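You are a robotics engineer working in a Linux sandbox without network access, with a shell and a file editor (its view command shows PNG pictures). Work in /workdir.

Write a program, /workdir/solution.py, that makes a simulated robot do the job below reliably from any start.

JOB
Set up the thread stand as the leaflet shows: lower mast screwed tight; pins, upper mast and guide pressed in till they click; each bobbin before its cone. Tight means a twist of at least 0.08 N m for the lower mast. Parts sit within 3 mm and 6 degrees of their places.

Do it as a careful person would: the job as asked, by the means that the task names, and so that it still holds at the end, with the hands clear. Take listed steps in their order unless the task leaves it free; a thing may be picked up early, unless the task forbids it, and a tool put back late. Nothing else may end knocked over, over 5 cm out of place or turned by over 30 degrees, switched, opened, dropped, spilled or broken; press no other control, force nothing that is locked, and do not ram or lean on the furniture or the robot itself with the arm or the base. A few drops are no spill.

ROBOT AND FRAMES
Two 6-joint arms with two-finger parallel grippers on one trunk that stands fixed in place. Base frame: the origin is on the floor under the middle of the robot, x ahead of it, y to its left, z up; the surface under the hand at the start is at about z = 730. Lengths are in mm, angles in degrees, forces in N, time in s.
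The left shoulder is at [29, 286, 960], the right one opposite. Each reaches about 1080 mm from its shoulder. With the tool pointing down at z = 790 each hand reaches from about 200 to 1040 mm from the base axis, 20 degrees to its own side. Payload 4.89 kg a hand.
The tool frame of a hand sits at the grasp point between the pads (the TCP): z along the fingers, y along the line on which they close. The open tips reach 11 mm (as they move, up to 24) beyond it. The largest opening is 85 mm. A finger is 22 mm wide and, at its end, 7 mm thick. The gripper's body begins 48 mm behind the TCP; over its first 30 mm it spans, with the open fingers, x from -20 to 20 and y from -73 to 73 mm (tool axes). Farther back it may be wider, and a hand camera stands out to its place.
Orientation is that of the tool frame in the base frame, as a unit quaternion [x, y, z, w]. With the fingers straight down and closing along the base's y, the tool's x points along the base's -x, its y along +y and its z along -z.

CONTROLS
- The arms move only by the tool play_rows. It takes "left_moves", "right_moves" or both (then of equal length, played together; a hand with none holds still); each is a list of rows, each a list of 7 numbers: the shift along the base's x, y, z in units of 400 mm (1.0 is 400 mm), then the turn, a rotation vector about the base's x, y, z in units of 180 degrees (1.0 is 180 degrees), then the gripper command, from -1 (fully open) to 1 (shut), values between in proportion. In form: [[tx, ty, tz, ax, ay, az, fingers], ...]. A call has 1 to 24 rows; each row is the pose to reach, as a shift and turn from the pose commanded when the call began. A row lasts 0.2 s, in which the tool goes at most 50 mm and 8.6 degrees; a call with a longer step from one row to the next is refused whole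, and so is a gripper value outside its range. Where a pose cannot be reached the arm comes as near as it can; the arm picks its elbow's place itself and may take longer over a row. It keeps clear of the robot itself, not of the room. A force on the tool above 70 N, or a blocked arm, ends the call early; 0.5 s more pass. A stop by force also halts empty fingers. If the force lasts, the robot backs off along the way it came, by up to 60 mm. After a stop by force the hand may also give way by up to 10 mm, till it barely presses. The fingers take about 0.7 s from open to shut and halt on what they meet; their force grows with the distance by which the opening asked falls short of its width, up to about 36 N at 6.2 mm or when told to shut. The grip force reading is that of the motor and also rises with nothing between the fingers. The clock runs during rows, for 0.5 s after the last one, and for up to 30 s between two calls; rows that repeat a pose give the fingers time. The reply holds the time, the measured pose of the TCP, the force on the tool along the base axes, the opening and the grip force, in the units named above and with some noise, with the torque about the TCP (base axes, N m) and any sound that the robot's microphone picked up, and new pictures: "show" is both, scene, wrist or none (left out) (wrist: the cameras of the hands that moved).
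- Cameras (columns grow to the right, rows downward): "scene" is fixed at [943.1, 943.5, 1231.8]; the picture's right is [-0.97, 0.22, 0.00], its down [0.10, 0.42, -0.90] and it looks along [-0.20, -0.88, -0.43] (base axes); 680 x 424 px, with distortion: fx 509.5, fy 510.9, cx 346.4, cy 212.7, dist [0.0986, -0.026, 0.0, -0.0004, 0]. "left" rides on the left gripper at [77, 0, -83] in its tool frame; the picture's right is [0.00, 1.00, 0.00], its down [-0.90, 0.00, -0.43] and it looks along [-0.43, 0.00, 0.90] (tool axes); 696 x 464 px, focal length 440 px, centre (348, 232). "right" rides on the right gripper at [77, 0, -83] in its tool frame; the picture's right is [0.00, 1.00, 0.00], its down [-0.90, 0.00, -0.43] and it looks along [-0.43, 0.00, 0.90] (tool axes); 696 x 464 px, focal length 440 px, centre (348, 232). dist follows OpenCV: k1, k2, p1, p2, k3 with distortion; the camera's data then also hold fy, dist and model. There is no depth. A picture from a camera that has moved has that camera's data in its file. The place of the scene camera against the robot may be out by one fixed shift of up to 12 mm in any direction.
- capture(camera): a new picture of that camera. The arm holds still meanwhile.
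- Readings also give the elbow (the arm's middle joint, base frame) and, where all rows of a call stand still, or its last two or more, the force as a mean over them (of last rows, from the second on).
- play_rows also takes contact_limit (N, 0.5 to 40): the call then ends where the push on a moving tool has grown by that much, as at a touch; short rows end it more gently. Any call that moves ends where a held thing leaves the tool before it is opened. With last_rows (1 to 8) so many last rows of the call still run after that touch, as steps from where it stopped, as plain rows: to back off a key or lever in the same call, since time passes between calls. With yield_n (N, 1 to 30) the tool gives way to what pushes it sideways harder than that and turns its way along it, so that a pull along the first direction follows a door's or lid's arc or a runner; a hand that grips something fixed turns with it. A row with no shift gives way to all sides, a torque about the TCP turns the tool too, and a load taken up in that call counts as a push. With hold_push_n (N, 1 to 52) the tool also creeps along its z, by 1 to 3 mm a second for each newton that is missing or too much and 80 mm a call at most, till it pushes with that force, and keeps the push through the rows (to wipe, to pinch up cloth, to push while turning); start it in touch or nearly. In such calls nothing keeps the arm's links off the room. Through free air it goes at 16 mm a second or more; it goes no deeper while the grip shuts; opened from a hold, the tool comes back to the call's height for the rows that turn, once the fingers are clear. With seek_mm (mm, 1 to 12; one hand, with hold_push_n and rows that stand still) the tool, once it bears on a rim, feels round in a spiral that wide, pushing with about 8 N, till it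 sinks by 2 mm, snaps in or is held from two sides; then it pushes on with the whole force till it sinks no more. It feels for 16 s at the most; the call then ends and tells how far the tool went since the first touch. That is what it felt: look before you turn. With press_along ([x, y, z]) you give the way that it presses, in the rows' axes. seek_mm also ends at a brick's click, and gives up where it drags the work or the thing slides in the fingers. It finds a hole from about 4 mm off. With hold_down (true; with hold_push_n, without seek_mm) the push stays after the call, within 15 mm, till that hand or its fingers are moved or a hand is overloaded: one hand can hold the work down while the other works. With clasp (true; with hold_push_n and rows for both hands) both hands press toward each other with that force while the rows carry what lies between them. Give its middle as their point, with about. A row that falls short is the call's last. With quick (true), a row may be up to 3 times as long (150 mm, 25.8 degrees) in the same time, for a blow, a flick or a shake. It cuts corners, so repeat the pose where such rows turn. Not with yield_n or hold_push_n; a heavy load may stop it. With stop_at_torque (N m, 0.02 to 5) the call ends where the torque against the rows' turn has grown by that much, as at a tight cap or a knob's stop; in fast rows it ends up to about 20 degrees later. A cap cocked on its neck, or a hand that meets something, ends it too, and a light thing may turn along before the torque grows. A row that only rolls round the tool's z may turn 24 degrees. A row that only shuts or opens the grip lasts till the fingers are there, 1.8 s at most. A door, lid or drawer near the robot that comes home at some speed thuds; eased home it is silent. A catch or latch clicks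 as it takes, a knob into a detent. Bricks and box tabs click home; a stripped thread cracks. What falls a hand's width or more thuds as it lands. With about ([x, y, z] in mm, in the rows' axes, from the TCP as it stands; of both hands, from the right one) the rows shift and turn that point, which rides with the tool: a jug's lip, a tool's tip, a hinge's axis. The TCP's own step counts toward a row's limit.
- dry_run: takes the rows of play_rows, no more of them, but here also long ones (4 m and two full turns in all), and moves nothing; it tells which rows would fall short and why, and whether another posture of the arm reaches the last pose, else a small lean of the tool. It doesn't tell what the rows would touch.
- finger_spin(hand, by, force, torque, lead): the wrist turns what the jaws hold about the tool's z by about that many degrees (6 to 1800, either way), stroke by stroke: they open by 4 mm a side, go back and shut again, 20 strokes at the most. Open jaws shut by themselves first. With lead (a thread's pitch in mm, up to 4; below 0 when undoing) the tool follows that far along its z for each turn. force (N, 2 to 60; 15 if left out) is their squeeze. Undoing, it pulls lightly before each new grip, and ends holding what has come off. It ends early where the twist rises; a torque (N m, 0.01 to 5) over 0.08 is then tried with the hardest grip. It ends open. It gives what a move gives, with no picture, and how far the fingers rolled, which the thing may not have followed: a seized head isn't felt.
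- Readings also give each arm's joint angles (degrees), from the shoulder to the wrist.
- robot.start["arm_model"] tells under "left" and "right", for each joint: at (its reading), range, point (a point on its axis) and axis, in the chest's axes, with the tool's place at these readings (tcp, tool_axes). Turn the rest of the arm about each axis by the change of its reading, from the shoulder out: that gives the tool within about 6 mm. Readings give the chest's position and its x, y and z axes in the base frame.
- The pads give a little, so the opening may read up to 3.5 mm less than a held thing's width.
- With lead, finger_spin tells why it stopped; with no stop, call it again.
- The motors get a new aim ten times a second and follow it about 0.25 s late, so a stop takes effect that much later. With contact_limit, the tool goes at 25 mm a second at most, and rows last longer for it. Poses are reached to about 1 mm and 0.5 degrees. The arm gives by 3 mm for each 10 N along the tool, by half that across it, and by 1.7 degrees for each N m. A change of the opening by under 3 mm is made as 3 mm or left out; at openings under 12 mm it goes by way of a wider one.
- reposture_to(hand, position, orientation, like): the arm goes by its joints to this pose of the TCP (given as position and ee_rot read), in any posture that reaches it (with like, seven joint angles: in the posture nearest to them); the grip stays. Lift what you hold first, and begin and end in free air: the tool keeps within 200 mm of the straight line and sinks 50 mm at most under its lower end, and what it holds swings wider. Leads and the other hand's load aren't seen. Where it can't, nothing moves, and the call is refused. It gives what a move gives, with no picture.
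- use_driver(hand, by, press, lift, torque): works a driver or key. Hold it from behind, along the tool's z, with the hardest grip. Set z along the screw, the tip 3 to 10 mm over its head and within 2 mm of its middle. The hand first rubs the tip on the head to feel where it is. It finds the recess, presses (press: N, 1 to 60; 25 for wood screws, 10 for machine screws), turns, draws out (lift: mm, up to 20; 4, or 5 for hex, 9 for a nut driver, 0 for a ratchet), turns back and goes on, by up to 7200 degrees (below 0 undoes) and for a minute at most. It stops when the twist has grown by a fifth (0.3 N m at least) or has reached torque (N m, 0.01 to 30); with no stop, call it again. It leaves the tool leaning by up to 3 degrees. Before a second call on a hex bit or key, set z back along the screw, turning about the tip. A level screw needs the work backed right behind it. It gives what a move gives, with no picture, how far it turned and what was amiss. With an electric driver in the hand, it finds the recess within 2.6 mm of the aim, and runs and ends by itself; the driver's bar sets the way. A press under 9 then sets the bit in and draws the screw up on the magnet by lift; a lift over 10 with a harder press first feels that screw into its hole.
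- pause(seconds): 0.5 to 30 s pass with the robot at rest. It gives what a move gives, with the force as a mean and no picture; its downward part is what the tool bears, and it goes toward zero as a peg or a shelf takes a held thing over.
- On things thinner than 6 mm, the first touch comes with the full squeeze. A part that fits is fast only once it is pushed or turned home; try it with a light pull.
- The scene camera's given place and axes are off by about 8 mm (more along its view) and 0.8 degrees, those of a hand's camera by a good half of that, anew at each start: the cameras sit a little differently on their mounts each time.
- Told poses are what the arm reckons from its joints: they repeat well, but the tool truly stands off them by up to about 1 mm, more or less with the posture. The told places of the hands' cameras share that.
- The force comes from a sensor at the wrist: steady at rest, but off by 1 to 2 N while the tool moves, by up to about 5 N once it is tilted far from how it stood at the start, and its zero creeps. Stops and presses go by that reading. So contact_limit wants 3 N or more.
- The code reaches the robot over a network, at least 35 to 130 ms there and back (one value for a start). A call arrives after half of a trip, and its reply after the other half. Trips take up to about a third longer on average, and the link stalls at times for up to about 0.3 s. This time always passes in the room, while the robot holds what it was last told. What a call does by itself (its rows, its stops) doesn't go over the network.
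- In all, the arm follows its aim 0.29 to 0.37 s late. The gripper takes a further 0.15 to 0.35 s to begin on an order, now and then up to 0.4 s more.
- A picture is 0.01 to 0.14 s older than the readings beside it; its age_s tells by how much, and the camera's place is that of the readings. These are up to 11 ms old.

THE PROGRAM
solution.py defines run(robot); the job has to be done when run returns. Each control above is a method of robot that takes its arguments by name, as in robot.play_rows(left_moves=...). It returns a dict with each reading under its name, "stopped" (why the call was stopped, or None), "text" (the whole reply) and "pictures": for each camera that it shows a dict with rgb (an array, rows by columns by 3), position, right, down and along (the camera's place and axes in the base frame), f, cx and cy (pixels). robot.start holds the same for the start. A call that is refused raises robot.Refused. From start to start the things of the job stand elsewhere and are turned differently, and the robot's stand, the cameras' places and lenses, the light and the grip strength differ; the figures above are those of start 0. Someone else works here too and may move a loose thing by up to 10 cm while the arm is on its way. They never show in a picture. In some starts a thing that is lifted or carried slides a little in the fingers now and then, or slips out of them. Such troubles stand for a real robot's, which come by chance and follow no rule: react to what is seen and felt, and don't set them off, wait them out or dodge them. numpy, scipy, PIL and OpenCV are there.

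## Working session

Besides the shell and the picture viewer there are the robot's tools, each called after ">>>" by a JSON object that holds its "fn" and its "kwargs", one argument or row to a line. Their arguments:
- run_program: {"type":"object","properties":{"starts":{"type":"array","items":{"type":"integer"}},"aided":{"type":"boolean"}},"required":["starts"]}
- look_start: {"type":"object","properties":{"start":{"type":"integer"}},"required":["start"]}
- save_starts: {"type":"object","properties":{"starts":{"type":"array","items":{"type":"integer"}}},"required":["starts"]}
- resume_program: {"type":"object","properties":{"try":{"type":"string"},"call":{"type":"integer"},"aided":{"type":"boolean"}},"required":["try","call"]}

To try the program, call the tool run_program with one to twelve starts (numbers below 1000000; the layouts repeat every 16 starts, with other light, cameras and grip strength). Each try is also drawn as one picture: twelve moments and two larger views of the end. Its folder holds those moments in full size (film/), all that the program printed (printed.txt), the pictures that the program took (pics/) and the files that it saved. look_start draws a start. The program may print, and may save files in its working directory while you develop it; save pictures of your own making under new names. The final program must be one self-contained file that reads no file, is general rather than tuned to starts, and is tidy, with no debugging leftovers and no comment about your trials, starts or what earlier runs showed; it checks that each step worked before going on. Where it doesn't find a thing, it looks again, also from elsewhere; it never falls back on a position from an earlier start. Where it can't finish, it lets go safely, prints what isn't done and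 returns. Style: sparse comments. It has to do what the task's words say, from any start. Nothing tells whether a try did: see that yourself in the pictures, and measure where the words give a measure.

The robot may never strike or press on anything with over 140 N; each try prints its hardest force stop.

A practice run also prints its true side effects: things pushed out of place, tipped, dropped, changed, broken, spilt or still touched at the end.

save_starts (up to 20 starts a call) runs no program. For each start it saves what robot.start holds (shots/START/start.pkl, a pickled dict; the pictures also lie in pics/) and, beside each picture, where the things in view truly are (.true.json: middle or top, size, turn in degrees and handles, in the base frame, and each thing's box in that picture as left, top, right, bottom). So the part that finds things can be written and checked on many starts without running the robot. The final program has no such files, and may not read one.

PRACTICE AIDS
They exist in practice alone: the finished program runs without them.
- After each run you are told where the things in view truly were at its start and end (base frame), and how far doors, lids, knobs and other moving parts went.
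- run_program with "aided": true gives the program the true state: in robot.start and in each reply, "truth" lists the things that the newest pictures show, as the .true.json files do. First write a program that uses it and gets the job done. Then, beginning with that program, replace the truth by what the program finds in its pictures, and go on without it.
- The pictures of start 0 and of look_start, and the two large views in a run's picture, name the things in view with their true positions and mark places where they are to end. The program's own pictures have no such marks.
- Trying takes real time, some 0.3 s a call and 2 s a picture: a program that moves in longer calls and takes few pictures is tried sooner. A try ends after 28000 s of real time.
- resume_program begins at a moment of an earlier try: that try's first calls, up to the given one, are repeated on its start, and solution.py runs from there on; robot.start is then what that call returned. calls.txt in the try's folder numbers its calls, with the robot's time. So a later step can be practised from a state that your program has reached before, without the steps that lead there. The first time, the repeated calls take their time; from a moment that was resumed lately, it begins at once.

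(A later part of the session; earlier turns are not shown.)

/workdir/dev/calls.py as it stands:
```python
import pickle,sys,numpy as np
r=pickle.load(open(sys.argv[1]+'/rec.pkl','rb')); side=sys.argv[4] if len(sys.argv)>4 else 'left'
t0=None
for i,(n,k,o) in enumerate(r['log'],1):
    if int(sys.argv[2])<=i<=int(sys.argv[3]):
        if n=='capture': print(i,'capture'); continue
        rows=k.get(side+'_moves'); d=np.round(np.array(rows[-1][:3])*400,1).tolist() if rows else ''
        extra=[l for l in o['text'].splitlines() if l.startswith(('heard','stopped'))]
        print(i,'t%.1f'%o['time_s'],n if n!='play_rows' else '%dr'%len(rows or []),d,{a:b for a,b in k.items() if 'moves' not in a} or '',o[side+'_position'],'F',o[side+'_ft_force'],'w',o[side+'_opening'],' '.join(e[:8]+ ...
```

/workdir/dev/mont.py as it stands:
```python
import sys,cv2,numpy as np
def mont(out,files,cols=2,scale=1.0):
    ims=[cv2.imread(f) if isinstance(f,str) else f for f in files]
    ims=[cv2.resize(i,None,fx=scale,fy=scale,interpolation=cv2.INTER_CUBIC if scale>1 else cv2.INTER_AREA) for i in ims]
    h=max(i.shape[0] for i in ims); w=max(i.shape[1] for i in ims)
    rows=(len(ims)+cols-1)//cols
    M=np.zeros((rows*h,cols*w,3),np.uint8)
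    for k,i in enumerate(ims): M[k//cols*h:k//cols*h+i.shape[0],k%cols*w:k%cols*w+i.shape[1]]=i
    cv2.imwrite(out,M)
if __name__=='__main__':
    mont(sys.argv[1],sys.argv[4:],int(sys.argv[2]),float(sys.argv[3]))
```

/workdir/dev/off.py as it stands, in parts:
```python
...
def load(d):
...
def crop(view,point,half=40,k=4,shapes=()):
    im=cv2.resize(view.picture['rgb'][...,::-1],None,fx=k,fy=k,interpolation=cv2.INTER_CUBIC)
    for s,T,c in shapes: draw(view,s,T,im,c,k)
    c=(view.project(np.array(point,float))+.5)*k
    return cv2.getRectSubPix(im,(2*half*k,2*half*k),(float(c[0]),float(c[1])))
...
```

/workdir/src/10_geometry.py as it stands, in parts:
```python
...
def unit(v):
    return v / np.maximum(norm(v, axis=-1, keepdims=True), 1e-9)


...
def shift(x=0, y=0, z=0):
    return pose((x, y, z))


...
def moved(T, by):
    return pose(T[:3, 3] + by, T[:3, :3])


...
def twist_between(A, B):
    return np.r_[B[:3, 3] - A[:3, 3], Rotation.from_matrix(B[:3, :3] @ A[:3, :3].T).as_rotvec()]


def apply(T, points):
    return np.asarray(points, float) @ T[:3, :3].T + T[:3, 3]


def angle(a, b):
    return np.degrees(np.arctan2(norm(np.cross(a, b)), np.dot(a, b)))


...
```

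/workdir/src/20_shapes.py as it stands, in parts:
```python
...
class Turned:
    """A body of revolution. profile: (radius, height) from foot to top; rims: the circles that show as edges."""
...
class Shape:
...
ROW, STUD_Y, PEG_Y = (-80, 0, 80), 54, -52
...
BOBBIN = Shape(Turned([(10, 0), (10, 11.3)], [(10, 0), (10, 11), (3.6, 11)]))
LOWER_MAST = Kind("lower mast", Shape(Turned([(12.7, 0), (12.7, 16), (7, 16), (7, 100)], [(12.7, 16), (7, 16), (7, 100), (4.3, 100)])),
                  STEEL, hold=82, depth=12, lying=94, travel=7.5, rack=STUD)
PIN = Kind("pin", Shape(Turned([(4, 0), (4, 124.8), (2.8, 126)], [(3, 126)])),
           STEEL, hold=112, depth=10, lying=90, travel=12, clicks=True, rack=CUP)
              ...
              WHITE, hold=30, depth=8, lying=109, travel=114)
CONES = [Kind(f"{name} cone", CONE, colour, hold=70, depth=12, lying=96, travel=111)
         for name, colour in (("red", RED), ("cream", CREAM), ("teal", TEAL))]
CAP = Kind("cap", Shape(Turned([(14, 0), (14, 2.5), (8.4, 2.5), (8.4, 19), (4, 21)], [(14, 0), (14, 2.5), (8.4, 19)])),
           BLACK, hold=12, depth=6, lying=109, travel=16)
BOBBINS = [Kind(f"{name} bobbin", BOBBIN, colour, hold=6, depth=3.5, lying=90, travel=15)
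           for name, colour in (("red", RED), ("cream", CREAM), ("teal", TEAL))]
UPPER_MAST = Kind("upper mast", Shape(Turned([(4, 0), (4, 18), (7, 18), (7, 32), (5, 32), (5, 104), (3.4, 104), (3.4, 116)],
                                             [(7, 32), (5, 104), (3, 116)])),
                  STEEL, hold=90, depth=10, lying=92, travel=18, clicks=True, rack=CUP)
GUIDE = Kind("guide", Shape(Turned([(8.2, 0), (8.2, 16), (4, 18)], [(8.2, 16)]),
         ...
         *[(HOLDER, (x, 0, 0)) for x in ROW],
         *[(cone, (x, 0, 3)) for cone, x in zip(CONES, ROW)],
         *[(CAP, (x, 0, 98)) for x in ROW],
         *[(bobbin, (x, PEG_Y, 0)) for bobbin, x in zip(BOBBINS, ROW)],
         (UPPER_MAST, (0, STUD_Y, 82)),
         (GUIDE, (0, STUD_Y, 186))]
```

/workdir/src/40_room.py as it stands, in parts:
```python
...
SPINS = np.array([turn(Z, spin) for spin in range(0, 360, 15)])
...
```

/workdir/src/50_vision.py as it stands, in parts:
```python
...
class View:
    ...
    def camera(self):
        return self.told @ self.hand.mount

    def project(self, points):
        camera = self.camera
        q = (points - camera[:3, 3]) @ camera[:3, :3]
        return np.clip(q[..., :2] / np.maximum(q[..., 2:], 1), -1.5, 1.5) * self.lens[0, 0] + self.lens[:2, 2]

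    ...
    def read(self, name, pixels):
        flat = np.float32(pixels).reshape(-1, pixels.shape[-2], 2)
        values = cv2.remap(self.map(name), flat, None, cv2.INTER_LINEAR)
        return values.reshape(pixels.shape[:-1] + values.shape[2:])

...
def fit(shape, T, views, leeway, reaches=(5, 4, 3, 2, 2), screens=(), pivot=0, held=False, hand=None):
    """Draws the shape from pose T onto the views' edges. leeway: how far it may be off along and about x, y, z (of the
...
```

View /tmp/a.png

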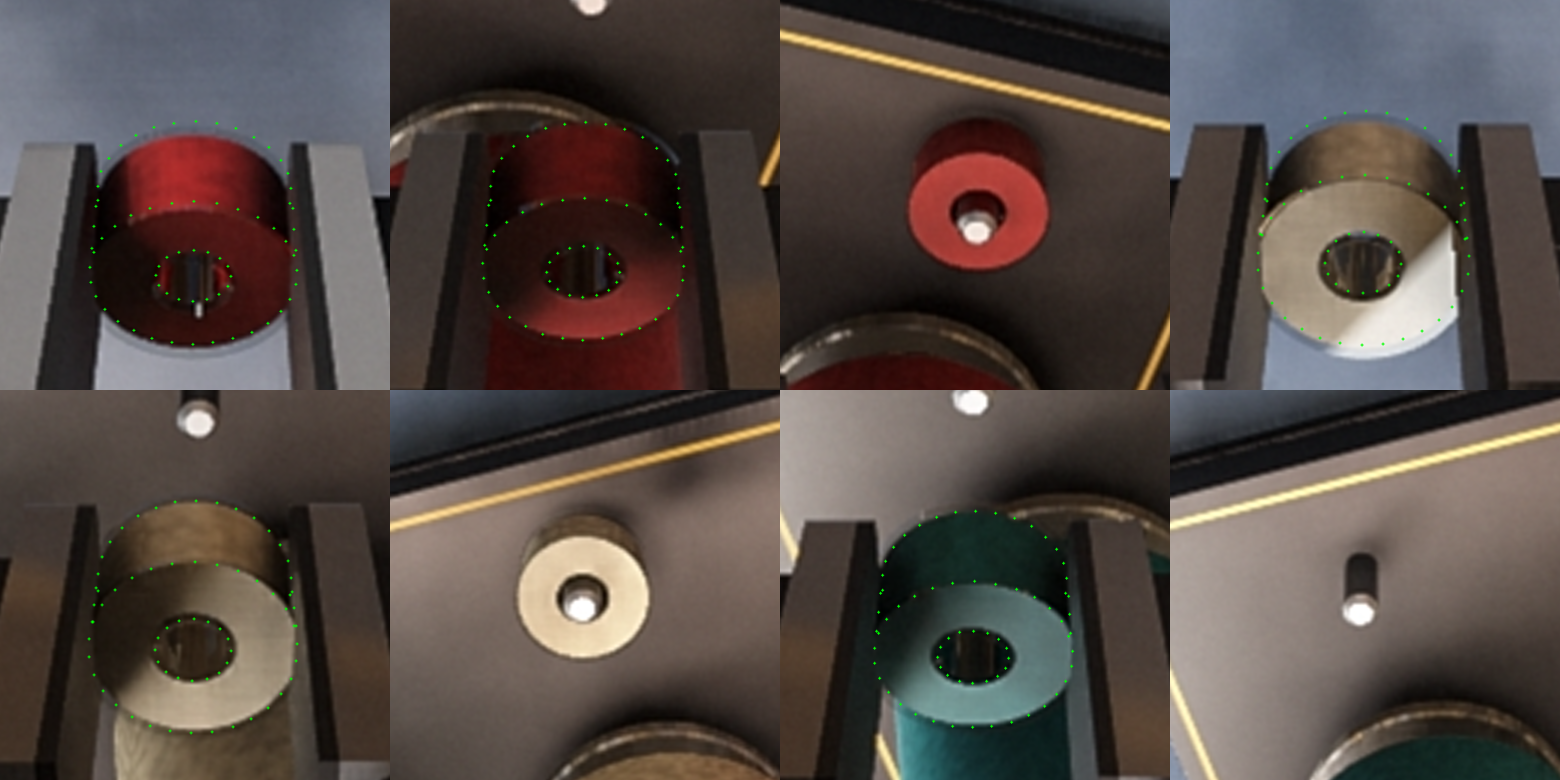

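```bash
cd /workdir && cat > /tmp/a.py <<'EOF'
exec(open('/workdir/dev/off.py').read())
j,V,r=load('runs/012_start0')
st=V[98].rec['stand']
T0=st@shift(0,54,74)
T,s=fit(UPPER_MAST.shape,T0,V[98:102],(1,1,5,.5,.5,1),(8,6,4,3,2)); print((inv(st)@T)[:3,3],s)
Tl,s=fit(LOWER_MAST.shape,st@shift(0,54,0),V[98:102],(1,1,5,.5,.5,1),(8,6,4,3,2)); print((inv(st)@Tl)[:3,3],s)
ims=[]
for i in (98,99,100):
    ims.append(crop(V[i],apply(st,[0,54,125]),65,3,[(UPPER_MAST.shape,T,(0,255,0)),(LOWER_MAST.shape,Tl,(0,0,255))]))
v=V[101]; ims.append(crop(v,apply(T,[0,0,60]),65,3,[(UPPER_MAST.shape,T,(0,255,0))]))
for i,k in ((96,UPPER_MAST),(97,UPPER_MAST),(35,PIN),(16,LOWER_MAST)):
    v=V[i]; Th=v.tool@v.rec['load'][1]; ims.append(crop(v,apply(Th,[0,0,15]),39,5,[(k.shape,Th,(0,255,0))]))
cv2.imwrite('/tmp/a.png',np.vstack([np.hstack(ims[:4]),np.hstack(ims[4:])]))
for n,k,o in r['log'][339:340]: print(o['stopped'])
for n,k,o in r['log'][401:403]: print(o['stopped'], o['left_ft_force'],o['left_ft_torque'])
for c in (419,421): print(r['log'][c-1][2]['left_ft_force'])
EOF
python3 /tmp/a.py; python3 dev/calls.py runs/012_start0 416 421
```

```text
[-0.06 53.82 70.22] 0.6641349232240678
[-0.15 54.24  2.24] 0.7334297636592545
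stopped in row 8 (left hand): the force on the tool changed by as much as was asked; the commanded pose now lies on the row's line, as far along as the tool got
None [-1.8, 1.1, 15.2] [0.01, 0.15, 0.01]
None [-4.5, -0.1, 21.7] [0.03, 0.13, 0.02]
[-0.2, 0.5, -19.3]
[-1.7, -0.6, -16.1]
416 t904.5 3r [-0.5, 0.9, -15.6]  [764.3, 87.6, 981.3] F [0.0, 0.2, 0.5] w 25.6 
417 t907.8 13r [-0.3, -0.4, -55.0] {'contact_limit': 6} [764.2, 87.5, 926.8] F [0.0, 0.1, 0.6] w 25.6 
418 t909.4 1r [0.0, 0.0, 0.0]  [764.3, 87.5, 926.9] F [0.2, 0.3, 0.5] w 10.0 
419 t911.3 6r [0.2, 0.2, 32.0]  [765.4, 86.8, 957.8] F [-0.2, 0.5, -19.3] w 10.0 
420 capture
421 t914.8 9r [-19.6, 3.2, 8.7]  [745.4, 90.3, 967.4] F [-1.7, -0.6, -16.1] w 10.0 
```

View /tmp/a.png

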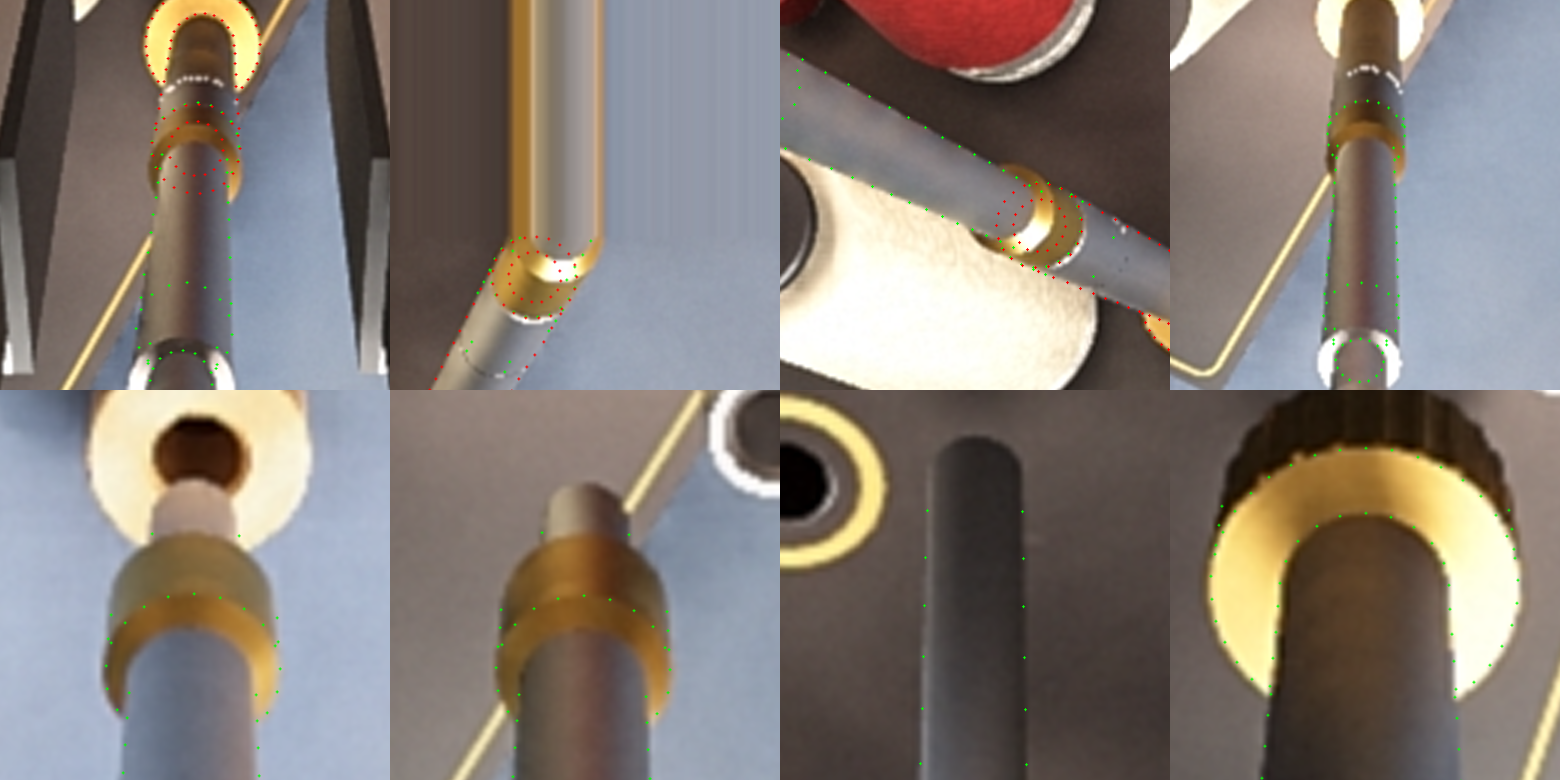

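```bash
cd /workdir && cat >> dev/off.py <<'EOF'
def ladder(v,T,r,zs,point,half=39,k=8,rings=()):
    im=cv2.resize(v.picture['rgb'][...,::-1],None,fx=k,fy=k,interpolation=cv2.INTER_CUBIC)
    eye=apply(inv(T),v.camera[:3,3]); near=unit(eye*[1,1,0])
    for z in zs:
        x,y=(v.project(apply(T,z*Z+r*near))+.5)*k-.5
        cv2.circle(im,(int(x),int(y)),2,(0,0,255),-1); cv2.putText(im,str(z),(int(x)+8,int(y)+4),0,.4,(0,255,0),1)
    for rr,z in rings:
        for x,y in (v.project(apply(T,z*Z+rr*SPINS[:,:3,0]))+.5)*k-.5: cv2.circle(im,(int(x),int(y)),1,(255,255,0),-1)
    c=(v.project(np.array(point,float))+.5)*k
    return cv2.getRectSubPix(im,(2*half*k,2*half*k),(float(c[0]),float(c[1])))
EOF
cat > /tmp/a.py <<'EOF'
exec(open('/workdir/dev/off.py').read())
j,V,r=load('runs/012_start0')
st=V[98].rec['stand']; T=st@shift(0,54,0)
ims=[ladder(V[100],T,7,range(70,125,5),apply(T,[0,0,97]),32),ladder(V[97],V[97].rec['stand']@shift(0,54,0),7,range(70,105,5),apply(T,[0,0,92]),32)]
v=V[96]; Th=v.tool@inv(V[96].tool)@moved(V[95].rec['parts'][16][0],32*Z)
ims.append(ladder(v,Th,7,range(10,40,5),apply(Th,[0,0,15]),32,rings=[(3.9,0),(3.9,5)]))
v=V[95]; Th=v.rec['parts'][16][0]
ims.append(ladder(v,Th,7,range(10,40,5),apply(Th,[0,0,22]),32,rings=[(11,18)]))
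ims.append(ladder(V[100],T,5,range(160,200,5),apply(T,[0,0,180]),32))
v=V[96]; Th=moved(V[95].rec['parts'][16][0],32*Z)
ims.append(ladder(v,Th,5,range(90,120,5),apply(Th,[0,0,108]),64,4,rings=[(5,104),(3.4,116)]))
cv2.imwrite('/tmp/a.png',np.vstack([np.hstack(ims[:3]),np.hstack(ims[3:])]))
EOF
python3 /tmp/a.py
```

```text
(no output)
```

View /tmp/a.png

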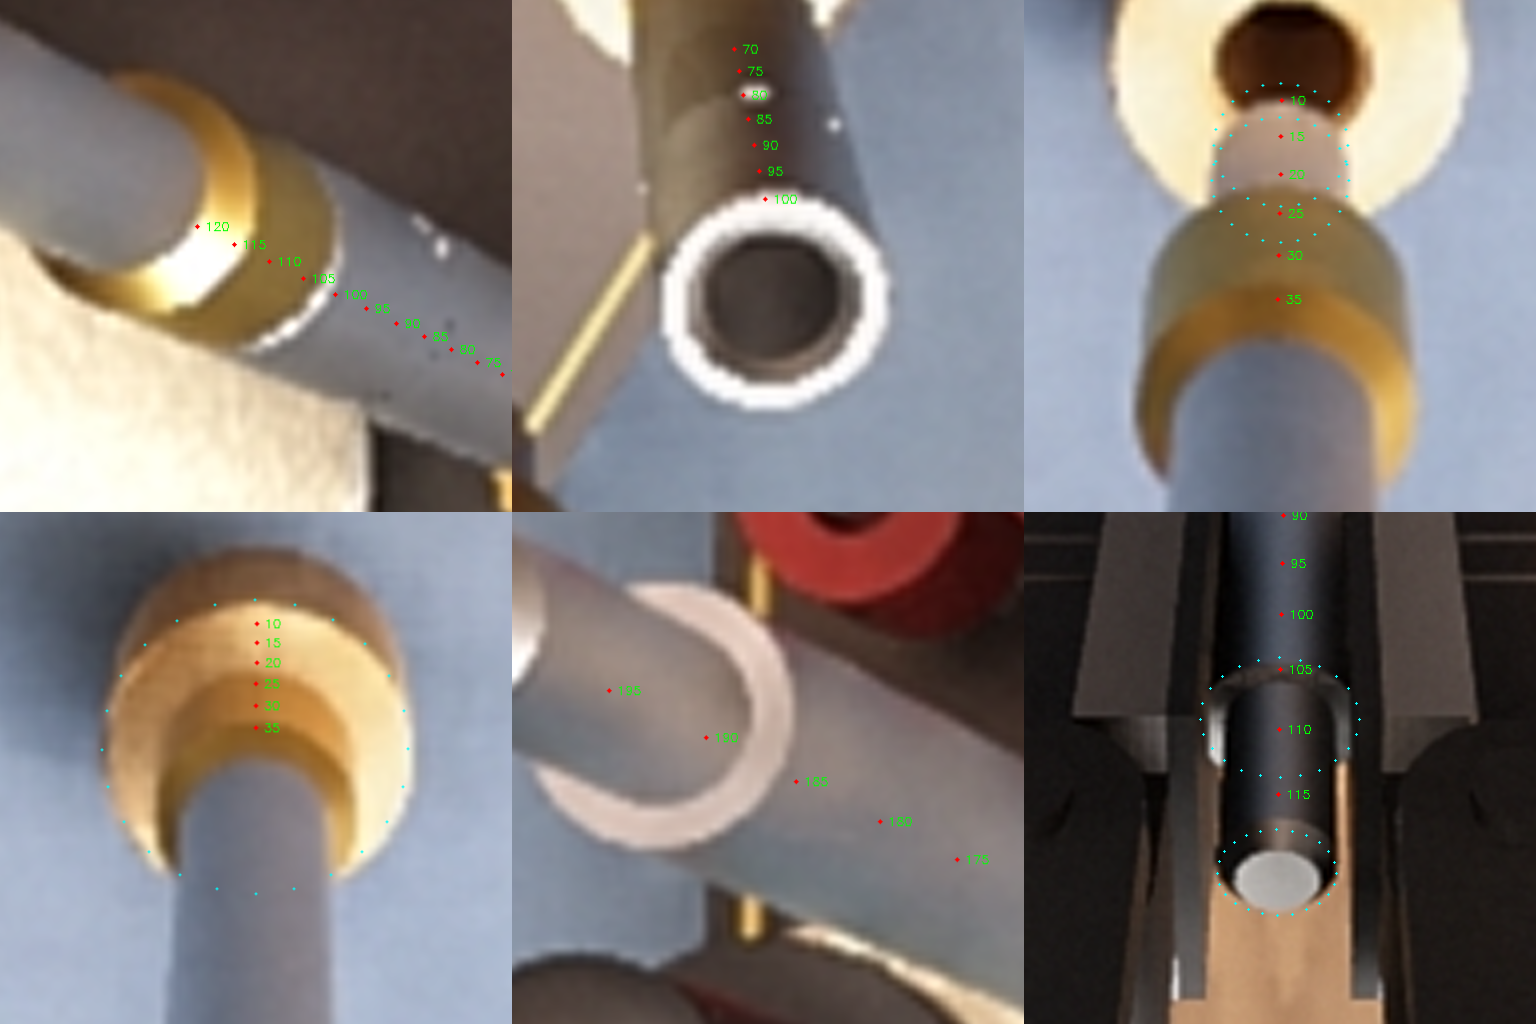

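```bash
cd /workdir && cat > /tmp/a.py <<'EOF'
exec(open('/workdir/dev/off.py').read())
j,V,r=load('runs/012_start0')
ims=[]
for i in (81,87,92):
    v=V[i]; Th=v.tool@v.rec['load'][1]
    ims.append(ladder(v,Th,10,[],apply(Th,[0,0,5]),51,5,rings=[(10,0),(10,11),(3.6,11)]))
for i,n in ((80,13),(86,14),(91,15)):
    v=V[i]; Th=v.rec['parts'][n][0]
    ims.append(ladder(v,Th,10,[],apply(Th,[0,0,5]),32,8,rings=[(10,0),(10,11),(3.6,11)])[:510,:510])
cv2.imwrite('/tmp/a.png',np.vstack([np.hstack(ims[:3]),np.hstack(ims[3:])]))
EOF
python3 /tmp/a.py
```

```text
(no output)
```

View /tmp/a.png

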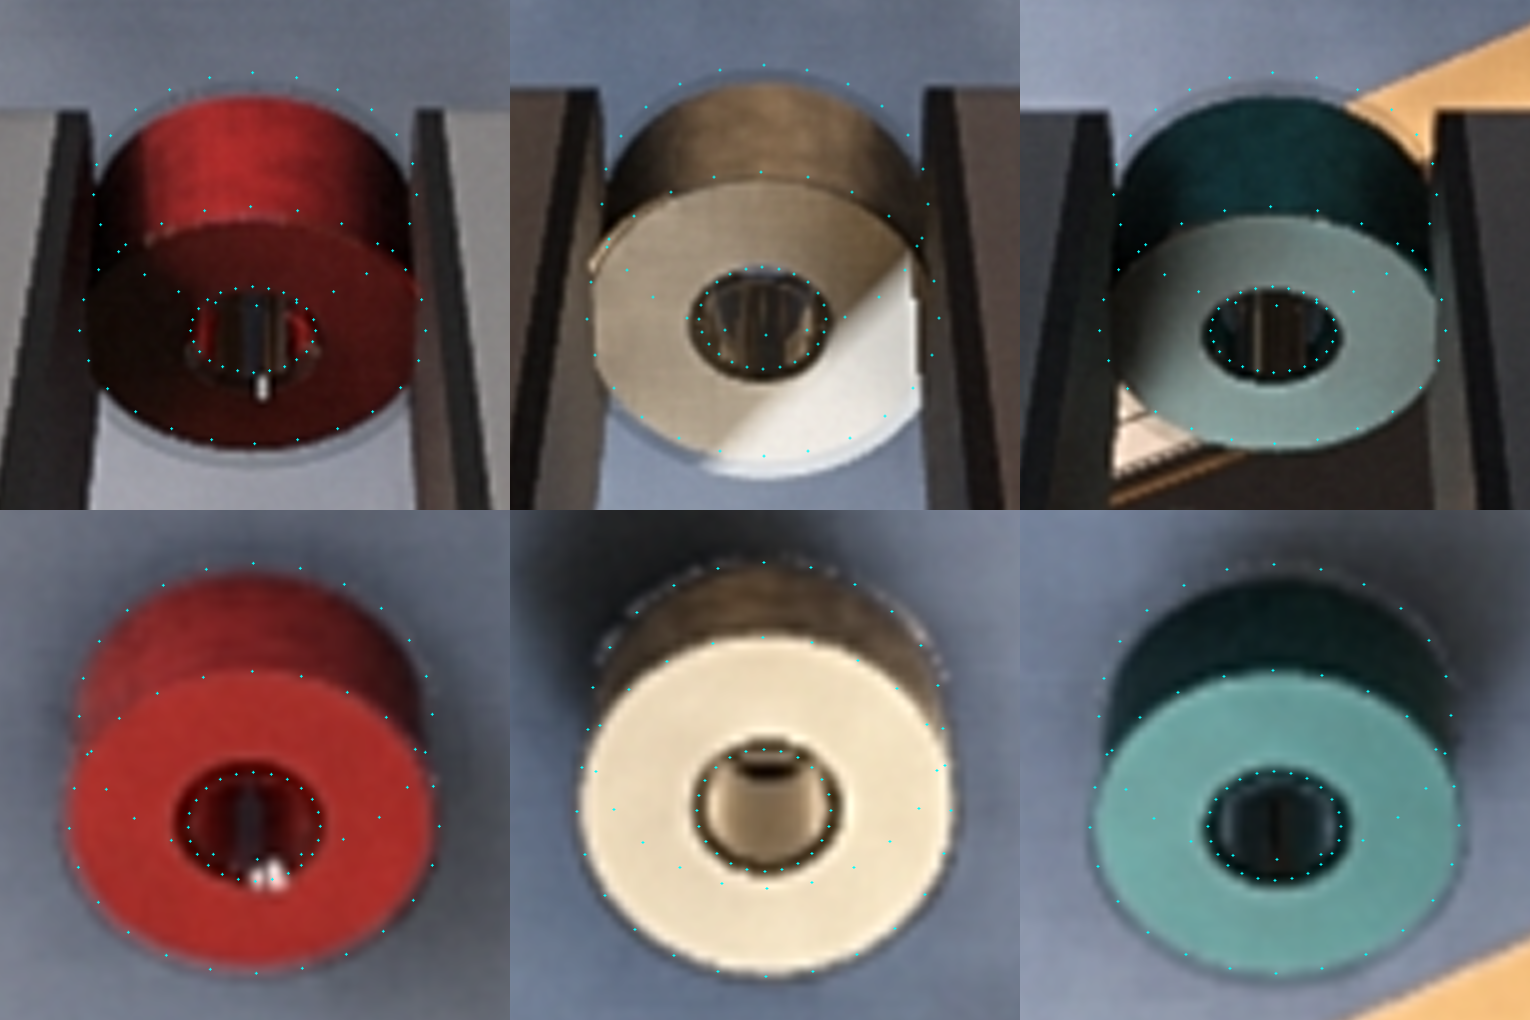

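```bash
cd /workdir && python3 - <<'EOF'
s=open('src/20_shapes.py').read()
s=s.replace("[(12.7, 16), (7, 16), (7, 100), (4.3, 100)]","[(12.7, 0), (12.7, 16), (7, 16), (7, 100), (4.3, 100)]")
s=s.replace("(2.8, 126)], [(3, 126)])","(2.8, 126)], [(3.9, 0.5), (3, 126)])")
s=s.replace("""Turned([(4, 0), (4, 18), (7, 18), (7, 32), (5, 32), (5, 104), (3.4, 104), (3.4, 116)],
                                             [(7, 32), (5, 104), (3, 116)])""","""Turned([(3.9, 0), (3.9, 20), (6.9, 20), (6.9, 32), (5, 32), (5, 104), (3.4, 104), (3.4, 116)],
                                             [(3.9, 1), (6.9, 20), (6.9, 32), (5, 32), (5, 104), (2.6, 116)])""")
s=s.replace("lying=92, travel=18","lying=92, travel=20").replace("(0, STUD_Y, 82)","(0, STUD_Y, 81)").replace("(0, STUD_Y, 186)","(0, STUD_Y, 185)")
s=s.replace("(x, 0, 3))","(x, 0, 4))").replace("travel=111","travel=110").replace("(x, 0, 98)","(x, 0, 99)").replace("lying=109, travel=16","lying=109, travel=15")
open('src/20_shapes.py','w').write(s)
EOF
cat > /tmp/a.py <<'EOF'
exec(open('/workdir/dev/off.py').read())
j,V,r=load('runs/012_start0')
from scipy.optimize import minimize
def ev(p,show=False):
    R,z0,z1,h=p
    sh=Shape(Turned([(R,z0),(R,z1)],[(R,z0),(R,z1),(h,z1)])); tot=0
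    for c,i,n in ((80,81,13),(86,87,14),(91,92,15)):
        P=V[c].rec['parts'][n][0]
        T,s=fit(sh,P,[V[c]],(3,3,.3,.1,.1,1),(4,3,2,2))
        v=V[i]; Th=v.tool@v.rec['load'][1]
        H,s2=fit(sh,Th,[v],(2,.3,2,.3,3,.3),(6,4,3,2,2),pivot=6,held=True)
        d=(H[:3,3]-Th[:3,3])@v.tool[:3,:3]
        tot+=s+s2-0.02*d@d
        if show: print(round(s,2),(T[:3,3]-P[:3,3]),round(s2,2),d,angle(H[:3,2],Th[:3,2]).round(1))
    return -tot
o=minimize(ev,[9.65,1,10.9,3.95],method='Nelder-Mead',options=dict(initial_simplex=np.array([9.65,1,10.9,3.95])+np.r_[np.zeros((1,4)),np.diag([.2,.5,.5,.2])],maxfev=120))
print(o.x); ev(o.x,True); print(); ev([9.7,1,11,4],True)
print()
for i,v in enumerate(V[:98]):
    if v.rec['load'] and not V[i-1].rec['load']:
        n,ins,w=v.rec['load']; k=j.parts[n].kind; out=''
        for w in (V[i],V[i+1]):
            if not w.rec['load']: continue
            H,s=fit(k.shape,w.tool@ins,[w],(2,.3,2,.3,3,.3),(8,6,4,3,2,2),pivot=k.hold,held=True); H=inv(w.tool)@H
            _,s0=fit(k.shape,w.tool@ins,[w],(.3,.3,.3,.2,.2,.2),(3,2,2),pivot=k.hold,held=True)
            d=twist_between(ins@shift(z=k.hold),H@shift(z=k.hold))
            out+=' | s0 %.2f s %.2f d %s sw %.1f foot %s'%(s0,s,d[:3].round(1),np.degrees(d[4]),((H[:3,3]-ins[:3,3])@ins[:3,:3]).round(1))
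        print(i,k.name[:6],out)
EOF
python3 /tmp/a.py
```

```text
[ 9.78  0.99 10.89  4.  ]
0.95 [-0.1  -0.31  0.  ] 0.84 [-0.6  -0.08 -0.16] 0.4
0.9 [0.24 0.04 0.04] 0.88 [-0.06 -0.09 -0.67] 0.1
0.95 [ 0.19 -0.04 -0.  ] 0.95 [-1.01 -0.04  0.25] 1.4

0.93 [-0.16 -0.39  0.02] 0.85 [-0.46 -0.14 -0.26] 0.2
0.87 [0.29 0.09 0.05] 0.88 [ 0.14 -0.09 -0.89] 0.4
0.93 [0.16 0.03 0.02] 0.94 [-0.89 -0.05  0.14] 1.7

15 lower   | s0 0.77 s 0.80 d [-0.9  0.   0.1] sw 0.2 foot [ 0.5 -0.2 -0.1] | s0 0.80 s 0.79 d [-0.1  0.1  0.3] sw -0.4 foot [ 0.7 -0.1 -0.3]
20 pin  | s0 0.89 s 0.89 d [-0.2 -0.2  0.3] sw 0.1 foot [ 0.1  0.1 -0.2] | s0 0.79 s 0.78 d [-0.7 -0.1  0.8] sw 0.1 foot [-0.3  0.6 -0.6]
27 pin  | s0 0.86 s 0.83 d [ 0.9 -0.1  0.6] sw -1.0 foot [-0.4  1.4 -1. ] | s0 0.80 s 0.82 d [-0.3 -0.  -0.6] sw -0.1 foot [0.2 0.2 0.7]
34 pin  | s0 0.86 s 0.87 d [-0.3 -0.1 -0. ] sw 0.0 foot [0.1 0.2 0.2] | s0 0.82 s 0.83 d [-0.3 -0.1  0. ] sw -0.1 foot [-0.2  0.6  0.2]
41 cone h  | s0 0.83 s 0.87 d [-0.3 -0.1  0. ] sw -0.6 foot [0.1 0.7 0.1] | s0 0.72 s 0.78 d [-0.7 -0.1  0.9] sw 0.2 foot [-0.   0.9 -0.4]
49 cone h  | s0 0.82 s 0.86 d [0.1 0.  0. ] sw -1.1 foot [ 0.5  0.1 -0.1] | s0 0.81 s 0.84 d [0.2 0.  0.1] sw -0.8 foot [ 0.3  0.1 -0.2]
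53 cone h  | s0 0.78 s 0.83 d [-0.2  0.   0.1] sw -0.8 foot [-0.6 -0.3  0. ] | s0 0.70 s 0.73 d [-0.1 -0.   0. ] sw -0.8 foot [-0.5 -0.1  0. ]
57 red co  | s0 0.72 s 0.73 d [-0.1 -0.1  0.6] sw -0.1 foot [ 0.1 -0.1 -0.6] | s0 0.47 s 0.53 d [-1.1 -0.1  0.6] sw -1.0 foot [ 2.3 -0.2 -0.5]
61 cream   | s0 0.79 s 0.64 d [-5.4 -0.1  4.3] sw 0.1 foot [ 5.3  0.1 -4.3] | s0 0.76 s 0.77 d [ 0.1 -0.1  0.7] sw -0.3 foot [ 0.2 -0.1 -0.7]
65 teal c  | s0 0.77 s 0.77 d [-0.3 -0.1  0. ] sw 0.3 foot [ 0.  -0.1  0. ] | s0 0.75 s 0.75 d [-0.3 -0.1 -0.1] sw -0.1 foot [0.1 0.4 0.1]
69 cap  | s0 0.68 s 0.77 d [-0.6 -0.   0.7] sw -1.0 foot [ 0.9 -0.  -0.7] | s0 0.73 s 0.80 d [-0.6 -0.   0.7] sw -0.7 foot [ 0.7 -0.  -0.7]
73 cap  | s0 0.70 s 0.79 d [-0.8 -0.1  0.3] sw -0.9 foot [ 1.  -0.1 -0.3] | s0 0.73 s 0.78 d [-0.7 -0.1  0.4] sw -0.4 foot [ 0.8 -0.1 -0.4]
77 cap  | s0 0.55 s 0.84 d [-1.3 -0.   0.6] sw -1.6 foot [ 0.4  1.6 -0.6] | s0 0.44 s 0.67 d [-0.9  0.   0.1] sw -2.8 foot [ 0.3  1.4 -0.1]
81 red bo  | s0 0.65 s 0.68 d [-2.1 -0.   1.7] sw 0.7 foot [-2.2  0.6 -1.3] | s0 0.67 s 0.75 d [-1.7  0.   1. ] sw -0.2 foot [-1.8  0.5 -0.7]
87 cream   | s0 0.61 s 0.78 d [-0.9 -0.  -0.6] sw -3.0 foot [ 1.2 -0.   0.6] | s0 0.71 s 0.78 d [-1.4 -0.1  0.8] sw -0.6 foot [ 1.5 -0.1 -0.8]
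92 teal b  | s0 0.83 s 0.71 d [-0.9  0.1  0.4] sw -0.4 foot [ 0.4  0.9 -0.3] | s0 0.72 s 0.71 d [-0.8  0.1  0.3] sw -0.2 foot [ 0.4  0.7 -0.2]
96 upper   | s0 0.79 s 0.86 d [-0.6 -0.1 -0.1] sw 0.6 foot [-0.4 -0.3  0.1] | s0 0.75 s 0.81 d [-0.3 -0.1 -0.4] sw 0.5 foot [-0.5 -0.2  0.5]
```

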